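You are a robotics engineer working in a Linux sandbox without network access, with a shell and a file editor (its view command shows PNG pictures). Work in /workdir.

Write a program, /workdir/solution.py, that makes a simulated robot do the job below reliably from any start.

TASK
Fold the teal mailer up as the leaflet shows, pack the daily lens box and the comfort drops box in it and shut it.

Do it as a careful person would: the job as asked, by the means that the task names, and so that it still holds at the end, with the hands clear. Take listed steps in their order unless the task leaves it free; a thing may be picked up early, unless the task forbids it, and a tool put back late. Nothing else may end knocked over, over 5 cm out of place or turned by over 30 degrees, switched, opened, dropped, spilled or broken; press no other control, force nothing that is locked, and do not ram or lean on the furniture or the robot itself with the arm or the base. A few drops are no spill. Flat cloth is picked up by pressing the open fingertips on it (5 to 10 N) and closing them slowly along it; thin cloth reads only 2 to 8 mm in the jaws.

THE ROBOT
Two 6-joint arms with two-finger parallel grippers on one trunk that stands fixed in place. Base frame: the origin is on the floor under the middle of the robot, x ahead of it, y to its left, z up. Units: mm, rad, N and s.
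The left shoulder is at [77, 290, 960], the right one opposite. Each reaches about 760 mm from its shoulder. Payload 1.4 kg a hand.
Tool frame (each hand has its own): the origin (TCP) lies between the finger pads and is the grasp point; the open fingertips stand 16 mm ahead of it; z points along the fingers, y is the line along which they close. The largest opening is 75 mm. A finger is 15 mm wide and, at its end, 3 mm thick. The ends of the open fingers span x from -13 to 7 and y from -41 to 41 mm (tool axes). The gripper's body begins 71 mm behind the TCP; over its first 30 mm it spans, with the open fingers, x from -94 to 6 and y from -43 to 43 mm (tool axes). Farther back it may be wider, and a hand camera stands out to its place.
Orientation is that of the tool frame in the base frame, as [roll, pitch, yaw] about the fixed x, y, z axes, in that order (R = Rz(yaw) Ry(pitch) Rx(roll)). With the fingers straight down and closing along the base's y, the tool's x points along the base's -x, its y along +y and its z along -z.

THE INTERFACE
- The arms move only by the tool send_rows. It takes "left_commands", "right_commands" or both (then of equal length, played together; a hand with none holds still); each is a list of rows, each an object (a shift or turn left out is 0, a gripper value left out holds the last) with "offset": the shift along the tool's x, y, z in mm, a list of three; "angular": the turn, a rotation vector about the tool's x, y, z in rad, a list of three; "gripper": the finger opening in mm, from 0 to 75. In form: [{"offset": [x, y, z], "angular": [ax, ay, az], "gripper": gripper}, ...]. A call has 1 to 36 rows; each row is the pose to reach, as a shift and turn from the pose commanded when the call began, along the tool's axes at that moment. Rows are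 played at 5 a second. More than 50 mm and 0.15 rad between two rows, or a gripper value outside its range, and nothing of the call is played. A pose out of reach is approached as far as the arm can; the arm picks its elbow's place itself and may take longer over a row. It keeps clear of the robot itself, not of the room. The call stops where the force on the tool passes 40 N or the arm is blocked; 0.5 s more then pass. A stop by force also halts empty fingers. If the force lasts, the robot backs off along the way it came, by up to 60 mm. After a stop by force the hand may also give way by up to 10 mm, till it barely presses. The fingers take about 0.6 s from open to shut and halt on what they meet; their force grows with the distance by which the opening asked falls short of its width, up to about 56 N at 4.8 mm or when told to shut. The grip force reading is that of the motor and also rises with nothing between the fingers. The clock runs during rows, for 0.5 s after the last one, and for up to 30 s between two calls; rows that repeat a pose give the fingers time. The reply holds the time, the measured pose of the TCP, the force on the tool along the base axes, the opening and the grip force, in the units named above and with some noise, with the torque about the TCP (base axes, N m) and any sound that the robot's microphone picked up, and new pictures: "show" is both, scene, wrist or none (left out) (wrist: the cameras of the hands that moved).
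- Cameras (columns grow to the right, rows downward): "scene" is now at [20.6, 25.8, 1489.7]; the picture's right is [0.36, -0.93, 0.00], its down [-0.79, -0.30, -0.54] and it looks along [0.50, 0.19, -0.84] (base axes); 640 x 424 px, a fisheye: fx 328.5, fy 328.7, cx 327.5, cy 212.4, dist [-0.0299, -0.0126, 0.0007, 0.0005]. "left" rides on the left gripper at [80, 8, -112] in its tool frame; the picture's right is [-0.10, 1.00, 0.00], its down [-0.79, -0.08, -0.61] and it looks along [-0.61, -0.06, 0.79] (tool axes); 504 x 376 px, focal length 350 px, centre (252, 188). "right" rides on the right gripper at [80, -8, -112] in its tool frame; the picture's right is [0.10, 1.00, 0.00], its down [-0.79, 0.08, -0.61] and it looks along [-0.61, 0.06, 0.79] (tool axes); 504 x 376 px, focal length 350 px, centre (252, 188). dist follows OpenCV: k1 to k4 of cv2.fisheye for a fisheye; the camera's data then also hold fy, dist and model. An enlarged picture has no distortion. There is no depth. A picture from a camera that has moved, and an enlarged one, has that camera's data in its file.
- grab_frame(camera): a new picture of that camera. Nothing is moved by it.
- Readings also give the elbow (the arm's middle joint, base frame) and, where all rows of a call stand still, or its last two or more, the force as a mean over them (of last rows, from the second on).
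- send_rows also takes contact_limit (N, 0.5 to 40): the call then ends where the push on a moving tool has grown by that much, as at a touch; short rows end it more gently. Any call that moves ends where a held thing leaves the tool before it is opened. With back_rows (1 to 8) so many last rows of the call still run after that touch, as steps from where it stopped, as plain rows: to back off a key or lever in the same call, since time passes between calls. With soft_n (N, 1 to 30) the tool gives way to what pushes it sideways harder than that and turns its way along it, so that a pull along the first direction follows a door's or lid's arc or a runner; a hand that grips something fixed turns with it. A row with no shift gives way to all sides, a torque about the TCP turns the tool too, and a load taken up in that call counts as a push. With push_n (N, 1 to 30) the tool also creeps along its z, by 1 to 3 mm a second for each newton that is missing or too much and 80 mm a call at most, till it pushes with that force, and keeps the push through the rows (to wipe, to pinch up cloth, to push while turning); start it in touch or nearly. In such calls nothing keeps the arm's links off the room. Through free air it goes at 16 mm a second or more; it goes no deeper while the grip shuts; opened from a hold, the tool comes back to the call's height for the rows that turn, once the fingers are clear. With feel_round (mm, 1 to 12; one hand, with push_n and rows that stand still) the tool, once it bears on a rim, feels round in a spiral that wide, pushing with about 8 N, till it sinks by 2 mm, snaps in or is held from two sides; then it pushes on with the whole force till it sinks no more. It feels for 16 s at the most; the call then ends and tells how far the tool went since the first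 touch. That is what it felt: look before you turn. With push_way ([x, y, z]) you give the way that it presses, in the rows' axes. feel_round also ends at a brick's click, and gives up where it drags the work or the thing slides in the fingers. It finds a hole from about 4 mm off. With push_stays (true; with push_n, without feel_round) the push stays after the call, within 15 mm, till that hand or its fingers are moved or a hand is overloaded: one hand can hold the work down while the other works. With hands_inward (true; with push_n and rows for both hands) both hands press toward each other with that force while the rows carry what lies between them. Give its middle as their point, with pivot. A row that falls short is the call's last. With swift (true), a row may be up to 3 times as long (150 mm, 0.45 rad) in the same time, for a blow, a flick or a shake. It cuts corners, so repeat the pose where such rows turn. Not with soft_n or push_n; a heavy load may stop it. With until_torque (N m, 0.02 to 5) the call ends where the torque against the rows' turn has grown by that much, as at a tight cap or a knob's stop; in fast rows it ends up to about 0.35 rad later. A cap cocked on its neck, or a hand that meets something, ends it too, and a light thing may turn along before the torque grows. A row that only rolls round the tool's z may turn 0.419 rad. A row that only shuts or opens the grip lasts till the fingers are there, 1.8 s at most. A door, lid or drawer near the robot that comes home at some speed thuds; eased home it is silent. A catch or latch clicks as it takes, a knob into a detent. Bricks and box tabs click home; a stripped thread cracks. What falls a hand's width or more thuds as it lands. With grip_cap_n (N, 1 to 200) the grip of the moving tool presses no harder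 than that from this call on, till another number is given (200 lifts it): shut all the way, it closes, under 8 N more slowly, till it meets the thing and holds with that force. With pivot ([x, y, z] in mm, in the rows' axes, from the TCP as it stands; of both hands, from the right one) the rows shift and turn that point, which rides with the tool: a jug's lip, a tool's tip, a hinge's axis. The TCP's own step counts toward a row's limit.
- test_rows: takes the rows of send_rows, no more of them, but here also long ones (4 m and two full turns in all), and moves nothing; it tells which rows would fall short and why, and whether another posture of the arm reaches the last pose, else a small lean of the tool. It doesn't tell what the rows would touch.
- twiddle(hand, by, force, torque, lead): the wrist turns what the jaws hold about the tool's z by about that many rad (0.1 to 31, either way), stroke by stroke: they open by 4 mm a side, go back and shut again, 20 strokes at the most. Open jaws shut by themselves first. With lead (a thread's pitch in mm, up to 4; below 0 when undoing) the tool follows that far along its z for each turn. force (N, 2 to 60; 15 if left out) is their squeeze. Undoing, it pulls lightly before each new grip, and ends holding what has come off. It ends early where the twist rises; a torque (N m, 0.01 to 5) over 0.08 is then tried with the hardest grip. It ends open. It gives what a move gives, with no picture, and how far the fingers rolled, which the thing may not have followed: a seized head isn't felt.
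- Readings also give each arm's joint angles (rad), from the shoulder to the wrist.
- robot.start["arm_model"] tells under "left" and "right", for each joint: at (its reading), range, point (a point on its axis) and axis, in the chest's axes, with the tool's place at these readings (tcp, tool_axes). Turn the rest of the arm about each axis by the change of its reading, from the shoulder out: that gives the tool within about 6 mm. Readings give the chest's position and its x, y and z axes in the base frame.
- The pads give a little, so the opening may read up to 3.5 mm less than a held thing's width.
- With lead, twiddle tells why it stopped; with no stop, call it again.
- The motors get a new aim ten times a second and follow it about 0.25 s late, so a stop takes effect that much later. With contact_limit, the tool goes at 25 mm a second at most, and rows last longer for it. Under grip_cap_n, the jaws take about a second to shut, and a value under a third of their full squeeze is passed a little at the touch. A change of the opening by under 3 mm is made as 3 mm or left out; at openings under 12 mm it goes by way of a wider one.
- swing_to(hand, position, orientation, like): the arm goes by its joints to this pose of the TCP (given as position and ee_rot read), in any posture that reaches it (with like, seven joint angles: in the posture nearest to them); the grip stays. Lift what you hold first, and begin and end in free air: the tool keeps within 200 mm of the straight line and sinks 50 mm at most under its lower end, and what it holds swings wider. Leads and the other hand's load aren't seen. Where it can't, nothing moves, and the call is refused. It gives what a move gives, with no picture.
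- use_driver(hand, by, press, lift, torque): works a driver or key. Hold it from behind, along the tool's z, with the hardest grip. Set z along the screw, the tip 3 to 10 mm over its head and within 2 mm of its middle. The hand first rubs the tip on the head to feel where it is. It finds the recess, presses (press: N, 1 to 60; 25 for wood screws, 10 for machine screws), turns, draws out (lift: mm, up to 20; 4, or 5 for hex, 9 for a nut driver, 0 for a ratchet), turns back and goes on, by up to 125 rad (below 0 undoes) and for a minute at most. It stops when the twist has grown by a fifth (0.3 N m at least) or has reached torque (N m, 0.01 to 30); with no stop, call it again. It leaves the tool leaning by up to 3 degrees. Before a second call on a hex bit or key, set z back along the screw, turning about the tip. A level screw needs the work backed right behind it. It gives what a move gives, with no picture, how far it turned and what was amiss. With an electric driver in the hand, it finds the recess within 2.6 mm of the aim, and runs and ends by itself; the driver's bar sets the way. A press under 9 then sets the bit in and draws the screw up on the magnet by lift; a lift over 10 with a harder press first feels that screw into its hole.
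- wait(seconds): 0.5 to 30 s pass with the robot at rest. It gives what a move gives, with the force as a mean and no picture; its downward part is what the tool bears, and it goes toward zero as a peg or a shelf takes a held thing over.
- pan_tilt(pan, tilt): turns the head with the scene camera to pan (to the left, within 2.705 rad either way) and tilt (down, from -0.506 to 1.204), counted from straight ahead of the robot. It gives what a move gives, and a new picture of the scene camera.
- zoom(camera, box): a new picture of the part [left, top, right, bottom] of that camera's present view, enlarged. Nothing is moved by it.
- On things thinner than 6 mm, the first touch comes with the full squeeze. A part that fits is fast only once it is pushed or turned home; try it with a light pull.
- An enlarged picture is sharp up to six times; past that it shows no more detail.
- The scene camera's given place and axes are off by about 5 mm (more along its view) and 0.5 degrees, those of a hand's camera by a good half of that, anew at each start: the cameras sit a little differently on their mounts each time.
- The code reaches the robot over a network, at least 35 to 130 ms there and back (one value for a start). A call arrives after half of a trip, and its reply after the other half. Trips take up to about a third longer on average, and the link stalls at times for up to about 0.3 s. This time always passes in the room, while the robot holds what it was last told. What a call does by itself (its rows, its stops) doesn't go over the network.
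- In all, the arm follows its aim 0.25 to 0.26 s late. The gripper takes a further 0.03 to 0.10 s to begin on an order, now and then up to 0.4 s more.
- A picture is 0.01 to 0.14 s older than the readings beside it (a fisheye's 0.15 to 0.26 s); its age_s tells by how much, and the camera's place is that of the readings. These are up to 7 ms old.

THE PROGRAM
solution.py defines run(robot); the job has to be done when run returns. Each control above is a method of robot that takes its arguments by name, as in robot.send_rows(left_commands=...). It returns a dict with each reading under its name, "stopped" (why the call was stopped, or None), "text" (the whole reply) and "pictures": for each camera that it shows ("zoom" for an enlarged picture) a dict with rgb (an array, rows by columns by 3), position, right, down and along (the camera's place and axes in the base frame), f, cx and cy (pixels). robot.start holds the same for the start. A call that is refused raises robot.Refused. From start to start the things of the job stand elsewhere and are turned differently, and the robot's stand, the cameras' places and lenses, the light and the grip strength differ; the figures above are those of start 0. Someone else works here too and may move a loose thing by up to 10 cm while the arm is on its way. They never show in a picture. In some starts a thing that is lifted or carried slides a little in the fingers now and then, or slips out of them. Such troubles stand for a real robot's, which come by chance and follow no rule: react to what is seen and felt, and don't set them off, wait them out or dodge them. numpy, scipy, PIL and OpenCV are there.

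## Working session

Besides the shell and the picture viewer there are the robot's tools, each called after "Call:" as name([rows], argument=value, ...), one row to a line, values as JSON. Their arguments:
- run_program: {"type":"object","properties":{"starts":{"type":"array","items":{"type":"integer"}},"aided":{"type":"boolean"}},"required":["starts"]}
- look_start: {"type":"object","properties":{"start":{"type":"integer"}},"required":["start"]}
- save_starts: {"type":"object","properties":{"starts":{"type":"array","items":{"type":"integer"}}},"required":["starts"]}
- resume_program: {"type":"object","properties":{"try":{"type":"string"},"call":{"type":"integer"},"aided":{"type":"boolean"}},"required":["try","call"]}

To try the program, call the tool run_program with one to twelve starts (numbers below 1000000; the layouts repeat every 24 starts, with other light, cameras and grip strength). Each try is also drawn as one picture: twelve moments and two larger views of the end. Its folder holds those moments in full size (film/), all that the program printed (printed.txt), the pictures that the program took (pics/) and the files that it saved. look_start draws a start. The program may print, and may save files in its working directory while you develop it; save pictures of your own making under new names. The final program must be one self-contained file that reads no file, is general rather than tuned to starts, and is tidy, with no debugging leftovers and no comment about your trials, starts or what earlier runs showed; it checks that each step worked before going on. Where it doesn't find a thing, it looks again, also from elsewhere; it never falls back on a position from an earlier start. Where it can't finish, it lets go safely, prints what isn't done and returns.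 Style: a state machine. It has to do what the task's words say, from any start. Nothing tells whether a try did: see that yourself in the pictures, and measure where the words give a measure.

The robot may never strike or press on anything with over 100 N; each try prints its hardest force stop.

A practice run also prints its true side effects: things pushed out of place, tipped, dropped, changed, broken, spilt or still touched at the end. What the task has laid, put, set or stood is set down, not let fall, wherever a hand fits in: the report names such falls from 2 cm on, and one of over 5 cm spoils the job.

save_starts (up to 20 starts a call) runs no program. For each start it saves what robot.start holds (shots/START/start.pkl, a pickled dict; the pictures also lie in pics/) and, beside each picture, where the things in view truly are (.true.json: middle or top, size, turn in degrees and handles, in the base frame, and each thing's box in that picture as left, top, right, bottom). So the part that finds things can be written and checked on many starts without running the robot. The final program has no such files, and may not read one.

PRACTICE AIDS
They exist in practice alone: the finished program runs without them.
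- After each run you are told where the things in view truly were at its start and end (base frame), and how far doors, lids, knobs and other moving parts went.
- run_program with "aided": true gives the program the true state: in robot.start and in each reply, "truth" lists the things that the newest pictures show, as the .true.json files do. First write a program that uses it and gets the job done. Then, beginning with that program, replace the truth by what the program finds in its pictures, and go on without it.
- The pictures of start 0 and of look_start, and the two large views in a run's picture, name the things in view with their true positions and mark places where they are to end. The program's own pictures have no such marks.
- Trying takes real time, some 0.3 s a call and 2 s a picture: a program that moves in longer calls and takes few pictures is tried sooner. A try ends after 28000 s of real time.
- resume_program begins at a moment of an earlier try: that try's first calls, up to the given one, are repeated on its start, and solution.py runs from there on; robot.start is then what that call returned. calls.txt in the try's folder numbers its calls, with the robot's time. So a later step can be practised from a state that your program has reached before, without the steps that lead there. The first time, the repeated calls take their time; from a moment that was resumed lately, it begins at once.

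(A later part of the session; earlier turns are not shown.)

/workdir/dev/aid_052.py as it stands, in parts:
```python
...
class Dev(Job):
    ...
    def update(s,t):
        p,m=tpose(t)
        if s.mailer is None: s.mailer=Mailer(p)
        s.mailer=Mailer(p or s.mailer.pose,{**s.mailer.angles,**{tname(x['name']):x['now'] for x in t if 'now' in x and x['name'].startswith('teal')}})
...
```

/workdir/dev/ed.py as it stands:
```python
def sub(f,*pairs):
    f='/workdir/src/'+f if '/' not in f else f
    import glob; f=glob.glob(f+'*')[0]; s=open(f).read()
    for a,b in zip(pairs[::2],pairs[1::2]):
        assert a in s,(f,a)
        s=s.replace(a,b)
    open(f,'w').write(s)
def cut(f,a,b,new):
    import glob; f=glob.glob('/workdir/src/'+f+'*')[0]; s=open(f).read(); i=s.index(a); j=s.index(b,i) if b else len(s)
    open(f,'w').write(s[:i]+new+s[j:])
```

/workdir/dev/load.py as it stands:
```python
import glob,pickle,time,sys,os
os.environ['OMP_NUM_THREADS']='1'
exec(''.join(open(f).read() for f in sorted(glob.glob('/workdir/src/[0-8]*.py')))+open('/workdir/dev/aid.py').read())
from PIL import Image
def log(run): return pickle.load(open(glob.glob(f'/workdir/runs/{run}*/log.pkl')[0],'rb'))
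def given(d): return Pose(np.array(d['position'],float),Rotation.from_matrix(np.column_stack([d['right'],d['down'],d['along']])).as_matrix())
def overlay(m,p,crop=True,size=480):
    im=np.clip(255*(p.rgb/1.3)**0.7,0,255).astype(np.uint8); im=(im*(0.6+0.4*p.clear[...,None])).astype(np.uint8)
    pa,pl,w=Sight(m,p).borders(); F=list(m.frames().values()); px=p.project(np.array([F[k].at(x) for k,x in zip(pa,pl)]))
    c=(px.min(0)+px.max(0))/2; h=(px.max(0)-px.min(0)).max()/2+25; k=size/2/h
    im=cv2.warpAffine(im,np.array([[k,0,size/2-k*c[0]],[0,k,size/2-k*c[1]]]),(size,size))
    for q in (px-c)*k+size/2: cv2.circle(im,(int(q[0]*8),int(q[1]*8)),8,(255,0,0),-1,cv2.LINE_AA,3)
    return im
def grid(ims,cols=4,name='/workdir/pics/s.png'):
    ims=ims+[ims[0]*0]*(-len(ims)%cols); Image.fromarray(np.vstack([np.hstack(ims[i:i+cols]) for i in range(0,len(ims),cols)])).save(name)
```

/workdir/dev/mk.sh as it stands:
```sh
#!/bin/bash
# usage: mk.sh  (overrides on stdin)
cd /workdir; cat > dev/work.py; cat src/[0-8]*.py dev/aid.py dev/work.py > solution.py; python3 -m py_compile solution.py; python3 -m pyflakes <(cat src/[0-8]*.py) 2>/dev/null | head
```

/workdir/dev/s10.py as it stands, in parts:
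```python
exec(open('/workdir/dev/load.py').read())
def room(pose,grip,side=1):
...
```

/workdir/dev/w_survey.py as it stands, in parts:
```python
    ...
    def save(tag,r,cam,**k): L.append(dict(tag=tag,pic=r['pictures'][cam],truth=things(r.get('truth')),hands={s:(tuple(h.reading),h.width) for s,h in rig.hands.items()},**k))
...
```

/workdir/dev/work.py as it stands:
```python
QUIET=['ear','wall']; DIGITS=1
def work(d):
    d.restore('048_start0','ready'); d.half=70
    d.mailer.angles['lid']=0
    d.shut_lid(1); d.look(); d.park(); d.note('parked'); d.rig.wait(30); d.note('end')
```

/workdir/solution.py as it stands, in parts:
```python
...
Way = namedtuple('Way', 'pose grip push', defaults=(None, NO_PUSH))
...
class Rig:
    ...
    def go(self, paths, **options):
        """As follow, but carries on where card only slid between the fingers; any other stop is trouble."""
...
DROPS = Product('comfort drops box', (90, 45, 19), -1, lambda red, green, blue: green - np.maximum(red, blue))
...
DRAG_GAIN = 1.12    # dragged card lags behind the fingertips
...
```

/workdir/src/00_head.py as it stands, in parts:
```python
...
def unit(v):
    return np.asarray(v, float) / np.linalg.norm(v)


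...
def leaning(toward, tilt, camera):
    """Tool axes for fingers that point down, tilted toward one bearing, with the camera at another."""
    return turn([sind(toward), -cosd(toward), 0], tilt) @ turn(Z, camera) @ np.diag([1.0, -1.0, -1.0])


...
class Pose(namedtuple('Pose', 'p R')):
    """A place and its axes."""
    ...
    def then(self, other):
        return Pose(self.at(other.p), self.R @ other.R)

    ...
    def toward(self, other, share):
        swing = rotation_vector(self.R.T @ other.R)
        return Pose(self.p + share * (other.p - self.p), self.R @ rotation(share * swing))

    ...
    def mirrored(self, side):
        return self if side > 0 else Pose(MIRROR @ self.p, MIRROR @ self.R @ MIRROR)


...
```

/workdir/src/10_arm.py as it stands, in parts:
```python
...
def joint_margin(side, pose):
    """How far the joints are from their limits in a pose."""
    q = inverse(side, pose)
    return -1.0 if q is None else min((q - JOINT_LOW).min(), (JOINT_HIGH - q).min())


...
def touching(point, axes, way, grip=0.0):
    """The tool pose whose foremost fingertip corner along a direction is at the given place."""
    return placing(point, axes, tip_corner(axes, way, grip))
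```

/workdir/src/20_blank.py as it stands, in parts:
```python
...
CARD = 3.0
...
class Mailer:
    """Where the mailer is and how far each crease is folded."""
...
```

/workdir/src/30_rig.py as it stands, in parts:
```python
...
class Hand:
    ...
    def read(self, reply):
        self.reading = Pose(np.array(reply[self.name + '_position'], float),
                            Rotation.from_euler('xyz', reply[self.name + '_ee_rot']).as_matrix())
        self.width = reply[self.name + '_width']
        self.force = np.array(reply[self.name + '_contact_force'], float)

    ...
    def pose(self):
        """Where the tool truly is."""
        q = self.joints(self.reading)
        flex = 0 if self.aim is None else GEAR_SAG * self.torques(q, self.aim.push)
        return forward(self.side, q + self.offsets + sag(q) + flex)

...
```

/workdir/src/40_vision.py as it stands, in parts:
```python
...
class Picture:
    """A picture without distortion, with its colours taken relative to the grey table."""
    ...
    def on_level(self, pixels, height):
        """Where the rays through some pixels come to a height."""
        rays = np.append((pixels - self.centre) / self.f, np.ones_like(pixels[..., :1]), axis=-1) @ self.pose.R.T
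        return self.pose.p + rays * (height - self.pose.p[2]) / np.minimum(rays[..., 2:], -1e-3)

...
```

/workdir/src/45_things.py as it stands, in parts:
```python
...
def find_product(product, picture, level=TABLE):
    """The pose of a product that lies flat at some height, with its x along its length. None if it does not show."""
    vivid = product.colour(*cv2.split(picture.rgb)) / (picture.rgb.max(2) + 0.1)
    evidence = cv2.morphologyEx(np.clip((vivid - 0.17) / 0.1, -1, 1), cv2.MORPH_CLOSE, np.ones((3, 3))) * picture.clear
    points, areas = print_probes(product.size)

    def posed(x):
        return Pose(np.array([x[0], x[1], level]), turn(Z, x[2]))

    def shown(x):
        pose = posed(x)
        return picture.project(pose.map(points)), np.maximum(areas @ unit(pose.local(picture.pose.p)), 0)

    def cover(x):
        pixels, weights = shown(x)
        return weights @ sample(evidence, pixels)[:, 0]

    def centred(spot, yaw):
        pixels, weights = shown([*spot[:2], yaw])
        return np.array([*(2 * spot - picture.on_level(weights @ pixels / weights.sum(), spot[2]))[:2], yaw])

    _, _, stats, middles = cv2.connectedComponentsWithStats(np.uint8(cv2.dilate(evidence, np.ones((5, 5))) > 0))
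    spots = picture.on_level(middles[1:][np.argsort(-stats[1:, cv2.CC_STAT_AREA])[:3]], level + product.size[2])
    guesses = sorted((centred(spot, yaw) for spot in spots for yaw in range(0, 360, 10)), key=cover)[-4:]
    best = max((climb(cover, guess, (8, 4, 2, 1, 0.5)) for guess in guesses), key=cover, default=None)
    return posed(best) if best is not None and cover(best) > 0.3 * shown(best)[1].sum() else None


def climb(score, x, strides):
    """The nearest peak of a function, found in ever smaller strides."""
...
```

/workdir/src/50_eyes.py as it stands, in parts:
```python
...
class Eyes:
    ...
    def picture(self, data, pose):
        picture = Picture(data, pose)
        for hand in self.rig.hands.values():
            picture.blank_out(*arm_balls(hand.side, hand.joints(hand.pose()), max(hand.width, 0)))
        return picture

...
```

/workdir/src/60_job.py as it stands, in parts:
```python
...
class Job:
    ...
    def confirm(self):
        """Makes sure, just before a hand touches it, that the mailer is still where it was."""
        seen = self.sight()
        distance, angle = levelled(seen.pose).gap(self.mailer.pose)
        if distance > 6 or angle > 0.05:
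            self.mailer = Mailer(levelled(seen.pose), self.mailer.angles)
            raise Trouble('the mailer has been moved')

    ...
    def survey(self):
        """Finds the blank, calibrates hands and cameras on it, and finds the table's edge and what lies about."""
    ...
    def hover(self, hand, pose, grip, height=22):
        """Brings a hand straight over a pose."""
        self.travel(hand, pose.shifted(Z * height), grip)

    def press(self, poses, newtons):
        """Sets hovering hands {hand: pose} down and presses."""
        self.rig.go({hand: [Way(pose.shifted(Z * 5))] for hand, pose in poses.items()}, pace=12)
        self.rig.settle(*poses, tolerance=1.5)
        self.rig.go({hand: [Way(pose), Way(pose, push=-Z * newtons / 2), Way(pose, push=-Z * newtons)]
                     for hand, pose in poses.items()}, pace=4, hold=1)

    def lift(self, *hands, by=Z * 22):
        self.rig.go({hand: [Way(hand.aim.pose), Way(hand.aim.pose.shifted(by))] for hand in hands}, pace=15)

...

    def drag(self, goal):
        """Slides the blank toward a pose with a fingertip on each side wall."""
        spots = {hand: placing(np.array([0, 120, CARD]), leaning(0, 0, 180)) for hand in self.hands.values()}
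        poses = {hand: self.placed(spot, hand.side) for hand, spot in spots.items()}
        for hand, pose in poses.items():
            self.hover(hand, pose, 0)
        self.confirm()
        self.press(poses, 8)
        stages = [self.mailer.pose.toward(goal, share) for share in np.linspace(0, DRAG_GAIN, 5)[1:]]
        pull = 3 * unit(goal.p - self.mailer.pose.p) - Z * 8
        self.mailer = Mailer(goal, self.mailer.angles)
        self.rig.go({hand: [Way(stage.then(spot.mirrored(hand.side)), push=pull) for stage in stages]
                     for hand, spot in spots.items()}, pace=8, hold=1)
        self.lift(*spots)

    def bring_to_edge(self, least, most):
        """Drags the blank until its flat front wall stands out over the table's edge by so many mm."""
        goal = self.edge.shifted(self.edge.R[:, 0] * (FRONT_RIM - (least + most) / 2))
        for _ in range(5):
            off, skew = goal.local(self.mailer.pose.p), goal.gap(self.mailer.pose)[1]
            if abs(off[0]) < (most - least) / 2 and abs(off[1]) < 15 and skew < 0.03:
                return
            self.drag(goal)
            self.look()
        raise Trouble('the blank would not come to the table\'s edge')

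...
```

```bash
cd /workdir; cat > /tmp/e.py <<'E'
exec(open('/workdir/dev/ed.py').read())
cut('60','    def drag(self, goal):','    def bring_to_edge','''    def drag(self, goal):
        """Slides the blank toward a pose with a fingertip on each side wall, as upright as the arms' reach allows."""
        stages = [self.mailer.pose.toward(goal, share) for share in np.linspace(0, DRAG_GAIN, 5)]
        choices = [touching(np.array([u, 120, CARD]), leaning(0, tilt, 180), -Z) for u, tilt in ((0, 0), (-10, 15), (-25, 25), (-35, 40))]
        spots = {hand: max((choice.mirrored(side) for choice in choices),
                           key=lambda spot: min(0.3, *(joint_margin(side, stage.then(spot)) for stage in stages)))
                 for side, hand in self.hands.items()}
        for hand, spot in spots.items():
            self.hover(hand, stages[0].then(spot), 0)
        self.confirm()
        self.press({hand: stages[0].then(spot) for hand, spot in spots.items()}, 8)
        pull = 3 * unit(goal.p - self.mailer.pose.p) - Z * 8
        self.mailer = Mailer(goal, self.mailer.angles)
        self.rig.go({hand: [Way(stage.then(spot), push=pull) for stage in stages[1:]] for hand, spot in spots.items()}, pace=8, hold=1)
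        self.lift(*spots)

''')
E
python3 /tmp/e.py; (timeout 280 python3 dev/mock2.py 1 6 > /tmp/m1.txt 2>&1 &  timeout 280 python3 dev/mock2.py 10 0 > /tmp/m2.txt 2>&1; wait); cat /tmp/m1.txt /tmp/m2.txt | cut -c1-600
```

```text
1 16 steps 720 s; cpu 7 ['Done: the mailer is folded, packed and shut.'] ['Done: the mailer is folded, packed and shut.'] {}
6 17 steps 736 s; cpu 8 ['Done: the mailer is folded, packed and shut.'] ['Done: the mailer is folded, packed and shut.'] {}
10 16 steps 718 s; cpu 7 ['Done: the mailer is folded, packed and shut.'] ['Done: the mailer is folded, packed and shut.'] {}
0 17 steps 736 s; cpu 7 ['Done: the mailer is folded, packed and shut.'] ['Done: the mailer is folded, packed and shut.'] {}
```

```bash
cd /workdir; sed -i 's/pr\.side/(1,-1)[i]/g' dev/s3.py; timeout 250 python3 dev/s3.py 2>&1 | tail -20
```

```text
(no output)
```

```bash
cd /workdir; timeout 250 python3 dev/s3.py; echo rc $?; ls runs/052_start0
```

```text
rc 0
calls.txt
film
film.png
pics
printed.txt
solution.py
survey.pkl
```

```bash
cd /workdir; cat >> dev/load.py <<'E'
print=_print
E
timeout 250 python3 dev/s3.py; echo rc $?
```

```text
0 [('daily', [450.0, 282.0, 750.0]), ('comfo', [468.0, -362.0, 749.0]), ('maili', [617.0, -518.0, 770.0]), ('orang', [652.0, 387.0, 768.0])]
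  daily [([7.1, -2.4], -0.5, 0.09), ([6.6, -2.7], -0.5, 0.09), ([4.3, 1.0], -1.0, 0.08)]
  comfo [([4.9, 2.1], -0.0, 0.08), ([4.6, 2.1], -0.0, 0.07), ([2.3, -0.3], 0.5, 0.06)]
1 [('daily', [498.0, 208.0, 750.0]), ('comfo', [438.0, -487.0, 749.0]), ('orang', [652.0, 337.0, 768.0])]
  daily [([-1.9, -7.7], -1.0, 0.07), ([-2.6, -8.1], -0.5, 0.08), ([-3.0, -3.7], -0.5, 0.07)]
  comfo [([-5.1, -1.9], 0.0, 0.07), ([-5.4, -2.1], 0.5, 0.08), ([-7.6, -8.3], 0.5, 0.06)]
4 [('daily', [433.0, 316.0, 750.0]), ('comfo', [380.0, -301.0, 749.0]), ('orang', [602.0, 437.0, 768.0])]
  daily [([3.9, -2.6], 0.0, 0.07), ([2.9, -3.2], 0.0, 0.08), ([0.0, 0.7], 0.0, 0.06)]
  comfo [([2.6, 0.9], -0.5, 0.07), ([1.8, 0.8], 0.0, 0.07), ([-0.2, -2.9], 0.0, 0.06)]
11 [('daily', [445.0, 401.0, 750.0]), ('comfo', [424.0, -233.0, 749.0]), ('orang', [602.0, 537.0, 768.0]), ('maili', [644.0, -346.0, 770.0])]
  daily [([-4.5, 7.3], 0.5, 0.09), ([-5.0, 6.7], 1.0, 0.09), ([-6.1, 10.8], 0.5, 0.08)]
  comfo [None, None, ([7.3, 6.3], 1.0, 0.05)]
rc 0
```

```bash
cd /workdir; cat > /tmp/a.py <<'E'
exec(open('/workdir/dev/load.py').read())
L=pickle.load(open(f'runs/052_start11/survey.pkl','rb')); c=[x for x in L if 'fix' in x][0]; fix=Pose(*c['fix'])
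x=[x for x in L if x['tag']=='prod'][1]; p=Picture(x['pic'],fix.then(given(x['pic'])))
v=DROPS.colour(*cv2.split(p.rgb))/(p.rgb.max(2)+0.1)
print(v.max(), x['pic']['rgb'].shape)
im=np.hstack([x['pic']['rgb'],np.repeat(np.clip(v*600,0,255).astype(np.uint8)[...,None],3,2)])
Image.fromarray(im).save('pics/s.png')
E
python3 /tmp/a.py
```

```text
0.4572405 (640, 640, 3)
```

View /workdir/pics/s.png

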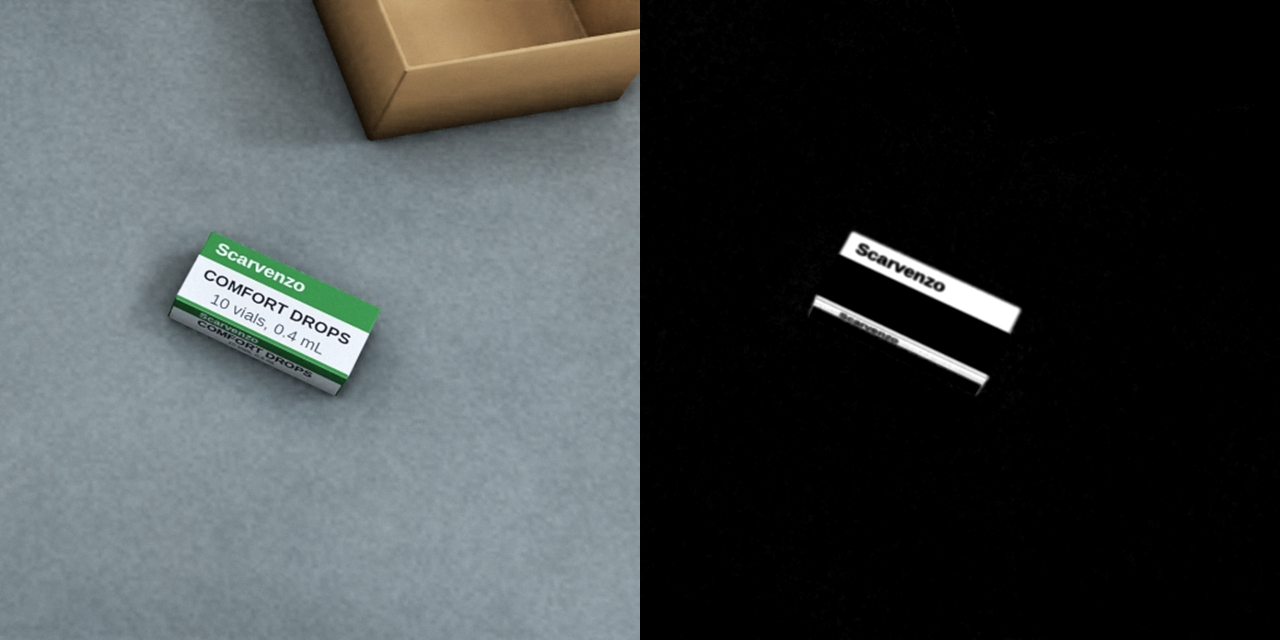

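```bash
cd /workdir; cat > /tmp/a.py <<'E'
exec(open('/workdir/dev/load.py').read())
import inspect
src=open('/workdir/src/45_things.py').read().replace("    return posed(best) if","    print([ (np.round(g).tolist(),round(float(cover(g)/shown(g)[1].sum()),2)) for g in guesses+[best]]); globals().update(CV=cover,SH=shown,EV=evidence)\n    return posed(best) if")
exec(src)
L=pickle.load(open(f'runs/052_start11/survey.pkl','rb')); c=[x for x in L if 'fix' in x][0]; fix=Pose(*c['fix'])
x=[x for x in L if x['tag']=='prod'][1]; p=Picture(x['pic'],fix.then(given(x['pic'])))
print(find_product(DROPS,p),[t for t in x['truth'] if 'comf' in t['name']])
b=climb(CV,np.array([429,-228,-119.]),(4,2,1,.5)); print(b,CV(b)/SH(b)[1].sum())
im=x['pic']['rgb'].copy(); px,w=SH(b)
for q in px[w>0]: im[int(q[1]),int(q[0])]=(255,0,0)
Image.fromarray(cv2.resize(np.hstack([im[200:420,150:400],np.repeat(((EV+1)*127).astype(np.uint8)[200:420,150:400,None],3,2)]),None,fx=2.5,fy=2.5)).save('pics/s.png')
E
python3 /tmp/a.py
```

```text
[([458.0, -235.0, 80.0], -0.23), ([457.0, -238.0, 50.0], -0.13), ([458.0, -237.0, 70.0], -0.09), ([457.0, -238.0, 60.0], -0.06), ([466.0, -241.0, 62.0], -0.01)]
None [{'name': 'comfort drops box', 'centre': [424.0, -233.0, 749.0], 'size': [90.0, 45.0, 19.0], 'yaw': -119.0, 'tilt': 0, 'foot_top_z': [740.0, 759.0]}]
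[ 429.5 -221.5 -118. ] 0.7731168490500387
```

View /workdir/pics/s.png

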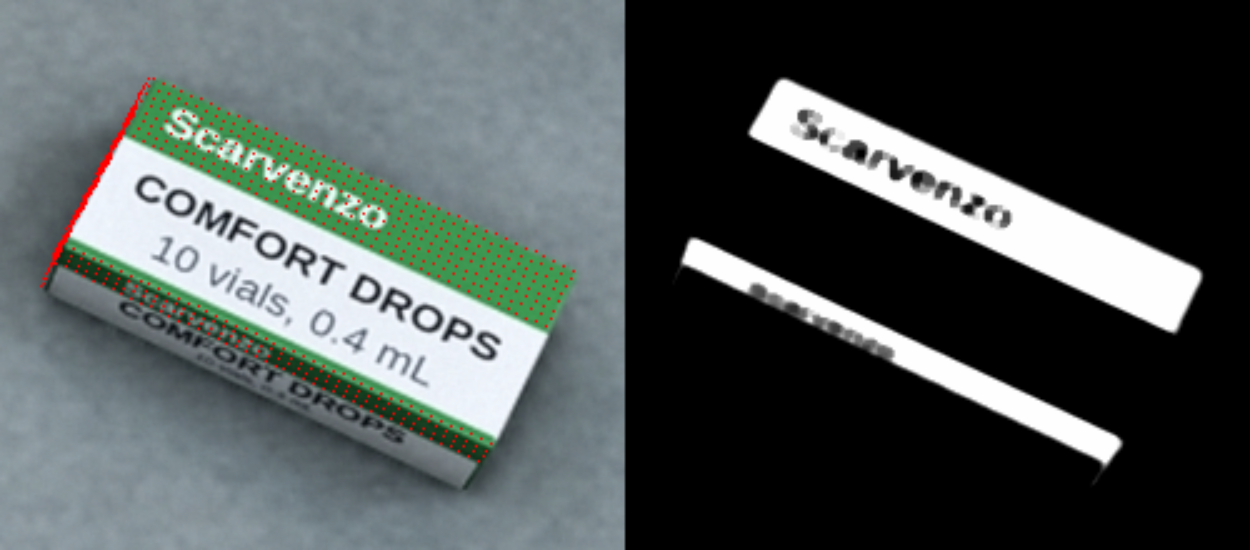

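```bash
cd /workdir; cat > /tmp/e.py <<'E'
exec(open('/workdir/dev/ed.py').read())
sub('45','''    _, _, stats, middles = cv2.connectedComponentsWithStats(np.uint8(cv2.dilate(evidence, np.ones((5, 5))) > 0))
    spots = picture.on_level(middles[1:][np.argsort(-stats[1:, cv2.CC_STAT_AREA])[:3]], level + product.size[2])
''','''    _, _, stats, middles = cv2.connectedComponentsWithStats(np.uint8(evidence > 0))
    blobs, marks = (picture.on_level(pixels, level + product.size[2]) for pixels in (
        middles[1:][np.argsort(-stats[1:, cv2.CC_STAT_AREA])[:3]], np.argwhere(evidence > 0)[:, ::-1]))
    spots = [*blobs, *(marks[near].mean(0) for blob in blobs if (near := np.linalg.norm(marks - blob, axis=1) < 85).any())]
''')
sub('45',"for yaw in range(0, 360, 10)), key=cover)[-4:]","for yaw in range(0, 360, 10)), key=cover)[-6:]")
sub('40',"< 2))\n\n\n\n\ndef fit","< 2))\n\n\ndef fit")
E
python3 /tmp/e.py; timeout 250 python3 dev/s3.py; dev/mk.sh <<'E'
E
```

```text
0 [('daily', [450.0, 282.0, 750.0]), ('comfo', [468.0, -362.0, 749.0]), ('maili', [617.0, -518.0, 770.0]), ('orang', [652.0, 387.0, 768.0])]
  daily [([7.1, -2.2], -0.5, 0.13), ([6.5, -2.7], -0.5, 0.12), ([4.3, 0.9], -0.5, 0.11)]
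  comfo [([4.7, 2.2], 0.5, 0.09), ([4.5, 2.0], -0.0, 0.09), ([2.3, -0.4], 0.5, 0.08)]
1 [('daily', [498.0, 208.0, 750.0]), ('comfo', [438.0, -487.0, 749.0]), ('orang', [652.0, 337.0, 768.0])]
  daily [([-2.0, -7.7], -1.0, 0.12), ([-2.7, -8.2], -0.5, 0.1), ([-3.0, -3.7], -0.5, 0.09)]
  comfo [([-5.3, -1.8], 0.0, 0.09), ([-5.5, -2.0], 0.5, 0.09), ([-7.2, -8.5], 0.5, 0.09)]
4 [('daily', [433.0, 316.0, 750.0]), ('comfo', [380.0, -301.0, 749.0]), ('orang', [602.0, 437.0, 768.0])]
  daily [([3.8, -2.5], 0.0, 0.09), ([3.0, -3.3], 0.0, 0.09), ([-0.0, 0.9], 0.0, 0.08)]
  comfo [([2.6, 0.7], -0.5, 0.09), ([1.8, 0.7], 0.0, 0.1), ([0.0, -2.9], 0.0, 0.07)]
11 [('daily', [445.0, 401.0, 750.0]), ('comfo', [424.0, -233.0, 749.0]), ('orang', [602.0, 537.0, 768.0]), ('maili', [644.0, -346.0, 770.0])]
  daily [([-4.4, 7.4], 0.5, 0.13), ([-5.2, 6.9], 1.0, 0.13), ([-6.3, 10.9], 0.5, 0.13)]
  comfo [([6.3, 11.6], 0.5, 0.11), ([4.5, 9.3], 1.0, 0.09), ([7.2, 6.5], 0.5, 0.07)]
```

```bash
cd /workdir; dev/mk.sh <<'E'
STOP=['ears']
E
```

```text
(no output)
```

Call:
run_program(starts=[0,1,3,11], aided=true)

```text
start 0: the program ran to its end; ended at 404 s after 472 calls; force stops 1, the hardest at 46 N; side effects: none; picture: runs/058_start0/film.png
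truly, at the start (base frame, mm): teal mailer middle [461.0, -58.0, 741.0], turned -86.0 degrees; daily lens box middle [450.0, 282.0, 750.0], turned 140.0 degrees; teal mailer inside top [465.0, -57.0, 743.0], turned -86.0 degrees; comfort drops box middle [468.0, -362.0, 749.0], turned -164.0 degrees; teal mailer left front ear middle [370.0, 45.0, 741.0], turned to -0.0 degrees (shut 90.0, open 0.0); teal mailer left inner wall middle [448.0, 131.0, 741.0], turned to 0.0 degrees (shut 90.0, open 0.0); teal mailer left wall top middle [450.0, 97.0, 741.0], turned to 0.0 degrees (shut 90.0, open 0.0); teal mailer left outer wall middle [453.0, 62.0, 741.0], turned to -0.0 degrees (shut 90.0, open 0.0); teal mailer front wall middle [376.0, -63.0, 741.0], turned to 0.0 degrees (shut 90.0, open 0.0); teal mailer left back ear middle [537.0, 56.0, 741.0], turned to 0.0 degrees (shut 90.0, open 0.0); mailing box middle [617.0, -518.0, 770.0], turned 155.0 degrees; teal mailer back wall middle [546.0, -52.0, 741.0], turned to -0.0 degrees (shut 90.0, open 0.0); teal mailer right front ear middle [384.0, -172.0, 741.0], turned to -0.0 degrees (shut 90.0, open 0.0); teal mailer left lid wing middle [623.0, 53.0, 741.0], turned to 0.0 degrees (shut 90.0, open 0.0); teal mailer right inner wall middle [473.0, -246.0, 741.0], turned to 0.0 degrees (shut 90.0, open 0.0); teal mailer right outer wall middle [469.0, -177.0, 741.0], turned to -0.0 degrees (shut 90.0, open 0.0)
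truly, at the end (base frame, mm): teal mailer middle [388.0, -48.0, 742.0], turned -90.0 degrees; daily lens box middle [381.0, 332.0, 750.0], turned -180.0 degrees; teal mailer inside top [392.0, -48.0, 743.0], turned -90.0 degrees; comfort drops box middle [378.0, -434.0, 749.0], turned 180.0 degrees; teal mailer right inner wall middle [387.0, -237.0, 741.0], turned to 0.2 degrees (shut 90.0, open 0.0); teal mailer right wall top middle [388.0, -203.0, 742.0], turned to -0.2 degrees (shut 90.0, open 0.0); teal mailer right front ear middle [326.0, -155.0, 771.0], turned to -16.9 degrees (shut 90.0, open 0.0); teal mailer right lid wing middle [460.0, -148.0, 856.0], turned to -0.0 degrees (shut 90.0, open 0.0); teal mailer right outer wall middle [388.0, -168.0, 742.0], turned to 0.0 degrees (shut 90.0, open 0.0); teal mailer right back ear middle [447.0, -157.0, 771.0], turned to -1.1 degrees (shut 90.0, open 0.0); teal mailer left inner wall middle [389.0, 141.0, 742.0], turned to -0.0 degrees (shut 90.0, open 0.0); mailing box middle [617.0, -518.0, 770.0], turned 155.0 degrees; teal mailer left wall top middle [388.0, 107.0, 742.0], turned to 0.1 degrees (shut 90.0, open 0.0); orange t-shirt middle [652.0, 387.0, 768.0], its own corners (two of the hem, then the upper outer ends) [[589.0, 405.0, 742.0], [618.0, 318.0, 742.0], [648.0, 291.0, 741.0], [608.0, 469.0, 741.0]], the middle of its top edge [752.0, 366.0, 742.0], 20% lying open; teal mailer left front ear middle [327.0, 60.0, 771.0], turned to -16.9 degrees (shut 90.0, open 0.0)
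truly, parts that move: teal mailer left front ear turns from 90 (shut) to 0 (open) degrees: -0 at the start, -33.7 to -0 on the way, -16.9 at the end; teal mailer left inner wall turns from 90 (shut) to 0 (open) degrees: 0 at the start, 0 to 0 on the way, -0 at the end; teal mailer left wall top turns from 90 (shut) to 0 (open) degrees: 0 at the start, 0 to 0.1 on the way, 0.1 at the end; teal mailer left outer wall turns from 90 (shut) to 0 (open) degrees: -0 at the start, -0 to 0.1 on the way, -0 at the end; teal mailer front wall turns from 90 (shut) to 0 (open) degrees: 0 at the start, -3.2 to 148.3 on the way, 88.3 at the end; teal mailer left back ear turns from 90 (shut) to 0 (open) degrees: 0 at the start, -1.1 to 0 on the way, -1.1 at the end; teal mailer back wall turns from 90 (shut) to 0 (open) degrees: -0 at the start, -0.4 to 105.8 on the way, 80.2 at the end; teal mailer right front ear turns from 90 (shut) to 0 (open) degrees: -0 at the start, -33.7 to 2.7 on the way, -16.9 at the end
Trouble: a move was stopped: stopped in row 2 (left hand): the force on the tool passed its limit at 46 N (the readings are from after the stop); the commanded

start 1: the program ran to its end; ended at 472 s after 616 calls; force stops 0; side effects: none; picture: runs/058_start1/film.png
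truly, at the start (base frame, mm): teal mailer middle [483.0, -112.0, 741.0], turned -118.0 degrees; daily lens box middle [498.0, 208.0, 750.0], turned 85.0 degrees; teal mailer inside top [487.0, -114.0, 743.0], turned -118.0 degrees; comfort drops box middle [438.0, -487.0, 749.0], turned -11.0 degrees; teal mailer right front ear middle [358.0, -169.0, 741.0], turned to -0.0 degrees (shut 90.0, open 0.0); teal mailer right wall top middle [411.0, -249.0, 741.0], turned to 0.0 degrees (shut 90.0, open 0.0); teal mailer right inner wall middle [395.0, -279.0, 741.0], turned to 0.0 degrees (shut 90.0, open 0.0); teal mailer right outer wall middle [427.0, -218.0, 741.0], turned to -0.0 degrees (shut 90.0, open 0.0); teal mailer front wall middle [408.0, -72.0, 741.0], turned to 0.0 degrees (shut 90.0, open 0.0); teal mailer right back ear middle [507.0, -247.0, 741.0], turned to 0.0 degrees (shut 90.0, open 0.0); teal mailer back wall middle [559.0, -152.0, 741.0], turned to -0.0 degrees (shut 90.0, open 0.0); teal mailer right lid wing middle [586.0, -280.0, 741.0], turned to 0.0 degrees (shut 90.0, open 0.0); teal mailer left front ear middle [460.0, 23.0, 741.0], turned to -0.0 degrees (shut 90.0, open 0.0); teal mailer left outer wall middle [539.0, -6.0, 741.0], turned to -0.0 degrees (shut 90.0, open 0.0); teal mailer lid middle [633.0, -191.0, 741.0], turned to -0.0 degrees (shut 90.0, open 0.0); orange t-shirt middle [652.0, 337.0, 768.0], its own corners (two of the hem, then the upper outer ends) [[589.0, 355.0, 742.0], [618.0, 268.0, 742.0], [648.0, 241.0, 741.0], [608.0, 419.0, 741.0]], the middle of its top edge [752.0, 316.0, 742.0], 20% lying open
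truly, at the end (base frame, mm): teal mailer middle [382.0, -45.0, 742.0], turned -92.0 degrees; daily lens box middle [371.0, 339.0, 750.0], turned -179.0 degrees; teal mailer inside top [386.0, -45.0, 743.0], turned -92.0 degrees; comfort drops box middle [438.0, -487.0, 749.0], turned -11.0 degrees; teal mailer right inner wall middle [376.0, -234.0, 742.0], turned to 0.2 degrees (shut 90.0, open 0.0); teal mailer right wall top middle [377.0, -200.0, 742.0], turned to -0.2 degrees (shut 90.0, open 0.0); teal mailer right front ear middle [321.0, -152.0, 771.0], turned to -1.1 degrees (shut 90.0, open 0.0); teal mailer right lid wing middle [451.0, -147.0, 856.0], turned to 0.0 degrees (shut 90.0, open 0.0); teal mailer right outer wall middle [378.0, -165.0, 742.0], turned to 0.0 degrees (shut 90.0, open 0.0); teal mailer right back ear middle [438.0, -155.0, 771.0], turned to -1.1 degrees (shut 90.0, open 0.0); teal mailer left inner wall middle [388.0, 144.0, 742.0], turned to 0.0 degrees (shut 90.0, open 0.0); teal mailer left wall top middle [387.0, 110.0, 742.0], turned to 0.2 degrees (shut 90.0, open 0.0); teal mailer left front ear middle [328.0, 66.0, 771.0], turned to -1.1 degrees (shut 90.0, open 0.0); orange t-shirt middle [652.0, 337.0, 768.0], its own corners (two of the hem, then the upper outer ends) [[589.0, 355.0, 742.0], [618.0, 268.0, 742.0], [648.0, 241.0, 741.0], [608.0, 419.0, 741.0]], the middle of its top edge [752.0, 316.0, 742.0], 20% lying open; teal mailer tuck flap middle [465.0, -47.0, 935.0], turned to -0.0 degrees (shut 90.0, open 0.0)
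truly, parts that move: teal mailer right front ear turns from 90 (shut) to 0 (open) degrees: -0 at the start, -14.7 to 2.1 on the way, -1.1 at the end; teal mailer right wall top turns from 90 (shut) to 0 (open) degrees: 0 at the start, -0.2 to 0.2 on the way, -0.2 at the end; teal mailer right inner wall turns from 90 (shut) to 0 (open) degrees: 0 at the start, 0 to 0.3 on the way, 0.2 at the end; teal mailer right outer wall turns from 90 (shut) to 0 (open) degrees: -0 at the start, -0 to 0.5 on the way, 0 at the end; teal mailer front wall turns from 90 (shut) to 0 (open) degrees: 0 at the start, -3.4 to 142 on the way, 84.4 at the end; teal mailer right back ear turns from 90 (shut) to 0 (open) degrees: 0 at the start, -5.6 to 0 on the way, -1.1 at the end; teal mailer back wall turns from 90 (shut) to 0 (open) degrees: -0 at the start, -0.5 to 102.1 on the way, 80.3 at the end; teal mailer right lid wing turns from 90 (shut) to 0 (open) degrees: 0 at the start, 0 to 0 on the way, 0 at the end
Trouble: the blank would not come to the table's edge
Trouble: the blank would not come to the table's edge

start 3: the program ran to its end; ended at 756 s after 1019 calls; force stops 1, the hardest at 40 N; side effects: none; picture: runs/058_start3/film.png
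truly, at the start (base frame, mm): teal mailer middle [421.0, -84.0, 741.0], turned -86.0 degrees; daily lens box middle [383.0, 257.0, 750.0], turned -1.0 degrees; teal mailer inside top [425.0, -84.0, 743.0], turned -86.0 degrees; comfort drops box middle [427.0, -413.0, 749.0], turned 107.0 degrees; teal mailer right front ear middle [344.0, -198.0, 741.0], turned to -0.0 degrees (shut 90.0, open 0.0); teal mailer right outer wall middle [429.0, -204.0, 741.0], turned to -0.0 degrees (shut 90.0, open 0.0); teal mailer right wall top middle [431.0, -239.0, 741.0], turned to 0.0 degrees (shut 90.0, open 0.0); teal mailer left inner wall middle [409.0, 104.0, 741.0], turned to 0.0 degrees (shut 90.0, open 0.0); teal mailer right inner wall middle [434.0, -273.0, 741.0], turned to 0.0 degrees (shut 90.0, open 0.0); teal mailer left front ear middle [330.0, 19.0, 741.0], turned to -0.0 degrees (shut 90.0, open 0.0); teal mailer left wall top middle [411.0, 70.0, 741.0], turned to 0.0 degrees (shut 90.0, open 0.0); teal mailer left outer wall middle [413.0, 35.0, 741.0], turned to -0.0 degrees (shut 90.0, open 0.0); teal mailer front wall middle [336.0, -90.0, 741.0], turned to 0.0 degrees (shut 90.0, open 0.0); teal mailer right back ear middle [512.0, -187.0, 741.0], turned to 0.0 degrees (shut 90.0, open 0.0); teal mailer left back ear middle [498.0, 30.0, 741.0], turned to 0.0 degrees (shut 90.0, open 0.0); teal mailer back wall middle [507.0, -79.0, 741.0], turned to -0.0 degrees (shut 90.0, open 0.0)
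truly, at the end (base frame, mm): teal mailer middle [345.0, -52.0, 742.0], turned -93.0 degrees; daily lens box middle [365.0, 328.0, 750.0], turned 0.0 degrees; teal mailer inside top [349.0, -52.0, 743.0], turned -93.0 degrees; comfort drops box middle [362.0, -437.0, 749.0], turned 178.0 degrees; teal mailer right inner wall middle [336.0, -241.0, 742.0], turned to 0.1 degrees (shut 90.0, open 0.0); teal mailer right wall top middle [337.0, -206.0, 742.0], turned to 0.2 degrees (shut 90.0, open 0.0); teal mailer right outer wall middle [339.0, -172.0, 742.0], turned to -0.0 degrees (shut 90.0, open 0.0); orange t-shirt middle [602.0, 387.0, 768.0], its own corners (two of the hem, then the upper outer ends) [[539.0, 405.0, 742.0], [568.0, 318.0, 742.0], [598.0, 291.0, 741.0], [558.0, 469.0, 741.0]], the middle of its top edge [702.0, 366.0, 742.0], 20% lying open; teal mailer right front ear middle [256.0, -156.0, 743.0], turned to 1.3 degrees (shut 90.0, open 0.0); teal mailer right back ear middle [414.0, -164.0, 764.0], turned to 0.0 degrees (shut 90.0, open 0.0); teal mailer right lid wing middle [472.0, -158.0, 827.0], turned to -0.0 degrees (shut 90.0, open 0.0); teal mailer left inner wall middle [354.0, 137.0, 742.0], turned to -0.0 degrees (shut 90.0, open 0.0); mailing box middle [631.0, -524.0, 770.0], turned -49.0 degrees; teal mailer left wall top middle [353.0, 103.0, 742.0], turned to 0.1 degrees (shut 90.0, open 0.0); teal mailer left outer wall middle [351.0, 68.0, 742.0], turned to 0.0 degrees (shut 90.0, open 0.0); teal mailer left front ear middle [266.0, 61.0, 742.0], turned to 0.0 degrees (shut 90.0, open 0.0)
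truly, parts that move: teal mailer right front ear turns from 90 (shut) to 0 (open) degrees: -0 at the start, -0 to 3.7 on the way, 1.3 at the end; teal mailer right outer wall turns from 90 (shut) to 0 (open) degrees: -0 at the start, -0 to 1.3 on the way, -0 at the end; teal mailer right wall top turns from 90 (shut) to 0 (open) degrees: 0 at the start, 0 to 0.2 on the way, 0.2 at the end; teal mailer left inner wall turns from 90 (shut) to 0 (open) degrees: 0 at the start, 0 to 0 on the way, -0 at the end; teal mailer right inner wall turns from 90 (shut) to 0 (open) degrees: 0 at the start, 0 to 0.1 on the way, 0.1 at the end; teal mailer left front ear turns from 90 (shut) to 0 (open) degrees: -0 at the start, -0 to -0 on the way, 0 at the end; teal mailer left wall top turns from 90 (shut) to 0 (open) degrees: 0 at the start, 0 to 0.1 on the way, 0.1 at the end; teal mailer left outer wall turns from 90 (shut) to 0 (open) degrees: -0 at the start, -0.2 to -0 on the way, 0 at the end
Trouble: a move was stopped: stopped in row 2 (left hand): the force on the tool passed its limit at 40 N (the readings are from after the stop); the commanded 
Trouble: the blank would not come to the table's edge
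Trouble: the blank would not come to the table's edge
Trouble: the blank would not come to the table's edge
Trouble: the blank would not come to the table's edge
Trouble: the blank would not come to the table's edge
Trouble: the blank would not come to the table's edge
Not done: fold the front wall up and what comes after it.

start 11: the program ran to its end; ended at 3 s after 10 calls; force stops 0; side effects: none; picture: runs/058_start11/film.png
truly, at the start (base frame, mm): teal mailer middle [413.0, 138.0, 741.0], turned -85.0 degrees; daily lens box middle [445.0, 401.0, 750.0], turned 125.0 degrees; teal mailer inside top [417.0, 139.0, 743.0], turned -85.0 degrees; comfort drops box middle [424.0, -233.0, 749.0], turned -119.0 degrees; teal mailer right front ear middle [339.0, 22.0, 741.0], turned to -0.0 degrees (shut 90.0, open 0.0); teal mailer right inner wall middle [430.0, -50.0, 741.0], turned to 0.0 degrees (shut 90.0, open 0.0); teal mailer right wall top middle [427.0, -16.0, 741.0], turned to 0.0 degrees (shut 90.0, open 0.0); teal mailer right outer wall middle [424.0, 19.0, 741.0], turned to -0.0 degrees (shut 90.0, open 0.0); teal mailer front wall middle [328.0, 131.0, 741.0], turned to 0.0 degrees (shut 90.0, open 0.0); teal mailer right back ear middle [506.0, 37.0, 741.0], turned to 0.0 degrees (shut 90.0, open 0.0); teal mailer left inner wall middle [396.0, 327.0, 741.0], turned to 0.0 degrees (shut 90.0, open 0.0); teal mailer left front ear middle [320.0, 239.0, 741.0], turned to -0.0 degrees (shut 90.0, open 0.0); teal mailer left wall top middle [399.0, 292.0, 741.0], turned to 0.0 degrees (shut 90.0, open 0.0); teal mailer back wall middle [498.0, 146.0, 741.0], turned to -0.0 degrees (shut 90.0, open 0.0); teal mailer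 left outer wall middle [402.0, 258.0, 741.0], turned to -0.0 degrees (shut 90.0, open 0.0); teal mailer right lid wing middle [591.0, 53.0, 741.0], turned to 0.0 degrees (shut 90.0, open 0.0)
truly, at the end (base frame, mm): teal mailer middle [413.0, 138.0, 741.0], turned -85.0 degrees; daily lens box middle [445.0, 401.0, 750.0], turned 125.0 degrees; teal mailer inside top [417.0, 139.0, 743.0], turned -85.0 degrees; comfort drops box middle [424.0, -233.0, 749.0], turned -119.0 degrees; teal mailer right front ear middle [339.0, 22.0, 741.0], turned to -0.0 degrees (shut 90.0, open 0.0); teal mailer right inner wall middle [430.0, -50.0, 741.0], turned to 0.0 degrees (shut 90.0, open 0.0); teal mailer right wall top middle [427.0, -16.0, 741.0], turned to 0.0 degrees (shut 90.0, open 0.0); teal mailer right outer wall middle [424.0, 19.0, 741.0], turned to -0.0 degrees (shut 90.0, open 0.0); teal mailer front wall middle [328.0, 131.0, 741.0], turned to 0.0 degrees (shut 90.0, open 0.0); teal mailer right back ear middle [506.0, 37.0, 741.0], turned to 0.0 degrees (shut 90.0, open 0.0); teal mailer left inner wall middle [396.0, 327.0, 741.0], turned to 0.0 degrees (shut 90.0, open 0.0); teal mailer left front ear middle [320.0, 239.0, 741.0], turned to -0.0 degrees (shut 90.0, open 0.0); teal mailer left wall top middle [399.0, 292.0, 741.0], turned to 0.0 degrees (shut 90.0, open 0.0); teal mailer back wall middle [498.0, 146.0, 741.0], turned to -0.0 degrees (shut 90.0, open 0.0); teal mailer left outer wall middle [402.0, 258.0, 741.0], turned to -0.0 degrees (shut 90.0, open 0.0); teal mailer right lid wing middle [591.0, 53.0, 741.0], turned to 0.0 degrees (shut 90.0, open 0.0)
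truly, parts that move: teal mailer right front ear turns from 90 (shut) to 0 (open) degrees: -0 at the start, -0 to -0 on the way, -0 at the end; teal mailer right inner wall turns from 90 (shut) to 0 (open) degrees: 0 at the start, 0 to 0 on the way, 0 at the end; teal mailer right wall top turns from 90 (shut) to 0 (open) degrees: 0 at the start, 0 to 0 on the way, 0 at the end; teal mailer right outer wall turns from 90 (shut) to 0 (open) degrees: -0 at the start, -0 to -0 on the way, -0 at the end; teal mailer front wall turns from 90 (shut) to 0 (open) degrees: 0 at the start, 0 to 0 on the way, 0 at the end; teal mailer right back ear turns from 90 (shut) to 0 (open) degrees: 0 at the start, 0 to 0 on the way, 0 at the end; teal mailer left inner wall turns from 90 (shut) to 0 (open) degrees: 0 at the start, 0 to 0 on the way, 0 at the end; teal mailer left front ear turns from 90 (shut) to 0 (open) degrees: -0 at the start, -0 to -0 on the way, -0 at the end
Trouble: 75.1 is not a number from 0 to 75
Trouble: 75.1 is not a number from 0 to 75
Trouble: 75.1 is not a number from 0 to 75
Trouble: 75.1 is not a number from 0 to 75
Trouble: 75.1 is not a number from 0 to 75
Trouble: 75.1 is not a number from 0 to 75
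Not done: survey the table and what comes after it.
```

```bash
cd /workdir; cut -c1-230 runs/058_start0/log.txt
```

```text
@1 [0] t=1.4
Step: survey the table
  [1] look q0.88 M(458,-56) y4 err(-3,2) -0.3 t0  
  [2] look q0.86 M(458,-56) y4 err(-3,2) -0.3 t0  
  [3] look q0.85 M(458,-56) y4 err(-3,2) -0.3 t0  
  [4] look q0.86 M(466,-57) y4 err(5,1) -0.3 t0  l e[0 0 0] F[1 0 0] w0.0 r e[0 0 0] F[1 0 0] w0.0
  [5] look q0.87 M(465,-57) y4 err(4,1) -0.3 t0  l e[0 0 0] F[1 0 0] w0.0 r e[0 0 0] F[1 0 0] w0.0
  [6] find daily (456,283) y139 true (450,282,750) y140 t0
  [7] find comfo none true (468,-362,749) y-164 t0
  [8] find comfo none true (468,-362,749) y-164 t0
  [9] find comfo (472,-362) y-164 true (468,-362,749) y-164 t0
@133 [10] t=106.6
Step: lay the daily lens box aside
  [12] find daily (447,289) y139 true (450,282,750) y140 t0
  STOP stopped in row 2 (left hand): the force on the tool passed its limit a
  from [('move_aside', 1633), ('pick_up', 1600), ('settle', 517), ('go', 478)]
Trouble: a move was stopped: stopped in row 2 (left hand): the force on the tool passed its limit at 46 N (the readings are from after the stop); the commanded pose is now the measured one
  at l e[0 0 0] F[ 1 -1 14] w74.7 r e[0 0 0] F[ 1  1 -1] w0.0
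  [13] trouble: M(461,-58,741) y4 t0  | l e[0 0 0] F[ 1 -1 14] w74.7 r e[0 0 0] F[ 1  1 -1] w0.0
  [14] look q0.87 M(465,-57) y4 err(4,1) -0.3 t0  l e[-2  1 -8] F[ 0  0 -2] w74.7 r e[0 0 0] F[0 0 0] w0.0
  [15] look q0.85 M(465,-57) y4 err(4,1) -0.3 t0  r e[0 0 0] F[-1  0  0] w0.0
  [16] find daily (365,268) y140 true (359,267,750) y140 t0
@163 [18] t=127.6
Step: lay the daily lens box aside
  [20] find daily (358,273) y140 true (359,267,750) y140 t0
  . grip l e[ 3 -1  1] F[-1  1  2] w51.3 r e[0 0 0] F[-1 -1  0] w0.0
  . grip l e[4 0 0] F[ 0  0 -2] w51.3 r e[0 0 0] F[0 0 0] w0.0
  . grip l e[1 0 0] F[-3  0  0] w51.3 r e[0 0 0] F[-1  0  0] w0.0
  . down l e[2 0 1] F[1 0 1] w51.3 r e[0 0 0] F[1 1 0] w0.0
  [21] look q0.86 M(465,-57) y4 err(4,1) -0.3 t0  r e[0 0 0] F[0 0 0] w0.0
  [22] find daily (387,333) y180 true (381,332,750) y-180 t0
@208 [24] t=158.7
Step: lay the comfort drops box aside
  [26] find comfo (469,-363) y-164 true (468,-362,749) y-164 t0
  . grip r e[ 1 -2 -1] F[-1  0  1] w43.8
  . grip r e[ 1 -1 -1] F[ 0  0 -1] w43.8
  . grip r e[ 0 -3  1] F[ 3  0 -2] w43.8
  . down r e[0 0 0] F[0 1 1] w43.8
  [27] look q0.86 M(465,-57) y4 err(4,1) -0.3 t0  
  [29] find comfo (382,-434) y180 true (378,-434,749) y180 t0
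@245 [30] t=184.7
Step: raise the back wall
  [31] look q0.86 M(465,-57) y4 err(4,1) -0.3 t0  l e[5 0 2] F[-4  2  0] w0.0 r e[-1  1  0] F[-5 -1  1] w0.0
  [32] look q0.89 M(391,-51) y1 err(5,1) -0.6 t0  l e[-1 -1 -1] F[ 1 -1 -2] w0.0 r e[2 1 1] F[ 0  0 -2] w0.0
  [33] look q0.88 M(391,-51) y1 err(5,1) -0.6 t0  l e[-1 -1  1] F[-4  2  1] w0.0 r e[-1  1  0] F[-3 -1  1] w0.0
  [34] look q0.88 M(390,-51) y1 err(5,0) 0.2 t0  l e[-2  0 -1] F[ 0  0 -2] w0.0 r e[ 1 -1  0] F[ 0 -1 -2] w0.0
  [35] look q0.89 M(390,-51) y1 err(5,0) 0.3 t0  l e[-3  0  1] F[ 0  0 -2] w0.0 r e[-2 -2  0] F[-4 -1  0] w0.0
  [36] look q0.86 M(390,-51) y1 err(5,0) 0.1 t0  l e[ 1 -3 -3] F[ 0  0 -2] w0.0 r e[2 0 0] F[ 0 -1 -2] w0.0
  [37] look q0.88 M(390,-51) y1 err(5,0) 0.2 t0  l e[ 0 -2 -1] F[ 4 -3 -2] w0.0 r e[ 0 -1  0] F[-4 -1  1] w0.0
  [38] look q0.85 M(389,-50) y1 err(5,1) -0.0 t0  l e[ 0 -2 -1] F[ 0  0 -1] w0.0 r e[ 2 -1  0] F[ 0  0 -2] w0.0
  [39] look q0.87 M(390,-50) y1 err(6,1) -0.1 t0  l e[-1  0 -2] F[-6  0  1] w75.0 r e[-1  2  0] F[-1  0  2] w0.0
  [40] tipped: M(380,-51,769) y1 t16 front=-3 | l e[-1 -1  1] F[-4  0  2] w75.0 r e[ 0 -1  0] F[-1  0  6] w0.0 P[ 0  0 -3]
  [41] look q0.78 M(386,-51) y0 err(7,2) -1.5 t12  l e[ 0  0 -1] F[-4  1  3] w75.0 r e[ 0  0 -1] F[ 0  0 -2] w0.0
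  [42] rolled: M(389,-50,741) y0 t0 Lw=10 back=106 lid=6 | l e[2 2 0] F[ 3 -1 -2] w29.7 r e[1 2 0] F[ 1 -1 18] w0.0 P[  0   0 -15]
  [43] look q0.92 M(393,-50) y-0 err(6,0) -0.1 t0 back=44 
@377 [46] t=292.7
Step: fold the front wall up
  [47] look q0.94 M(393,-50) y-0 err(6,0) -0.1 t0 back=45/46 Lw=0/10 l e[0 2 1] F[-2  2  2] w0.0
  [48] hooked: M(387,-50,741) y0 t0 Lw=10 back=46 | l e[-2  3 -6] F[ 0  0 30] w0.0 P[  0   0 -25] r e[0 1 0] F[-1 -1  3] w75.0
  [49] over: M(387,-50,741) y0 t0 Lfe=-33 Lw=10 Rfe=-33 back=46 front=148 | l e[-2  1 -5] F[ 2 -3 29] w0.0 P[ -3   0 -25] r e[-1  1 -1] F[-7  2 11] w29.7 P[ 2 -1 -9]
  [50] look q0.86 M(393,-49) y-0 err(6,0) -0.1 t0 front=88 back=44 Lfe=0/-17 Rfe=0/-17 
@442 [53] t=357.9
Step: fold the back wall up
  [54] look q0.85 M(393,-48) y-0 err(6,1) -0.0 t0 front=88/88 back=44/46 Lfe=0/-17 Rfe=0/-17 r e[-3 -2 -1] F[-2  0  1] w74.7
  [55] over: M(388,-48,742) y0 t0 Lfe=-17 Lw=10 Rbe=-2 Rfe=-17 front=88 lid=15 | l e[0 0 2] F[1 1 3] w0.0 r e[-2  0  1] F[ 3 -2 28] w74.7 P[  0   0 -16]
  [56] look q0.76 M(394,-47) y-0 err(6,1) -0.3 t0 front=88 back=81 Lfe=0/-17 Rfe=0/-17 
@472 [59] t=403.5
end t=403.5
```

```bash
cd /workdir; sed -n 136,156p runs/058_start0/calls.txt | cut -c1-260; cat > /tmp/a.py <<'E'
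exec(open('/workdir/dev/load.py').read())
L=log('058_start0')
def im(i,s=(504,376)): return cv2.resize(cv2.imdecode(np.frombuffer(L[i]['pic']['rgb'],np.uint8),1)[...,::-1],s)
grid([im(7,(500,376)),im(8,(500,376)),im(12,(500,376)),im(13,(500,376)),im(20,(500,376)),im(26,(500,376))],3)
E
python3 /tmp/a.py
```

```text
136 111.4 s send_rows
137 111.5 s test_rows
138 112.5 s send_rows
139 112.5 s test_rows
140 113.6 s send_rows
141 113.7 s test_rows
142 114.7 s send_rows
143 114.8 s grab_frame
144 115.0 s test_rows
145 116.7 s send_rows
146 116.8 s test_rows
147 117.8 s send_rows
148 117.8 s test_rows
149 118.8 s send_rows
150 119.0 s test_rows
151 119.9 s send_rows
152 120.2 s zoom
153 120.4 s test_rows
154 121.2 s send_rows
155 121.5 s test_rows
156 123.9 s send_rows
```

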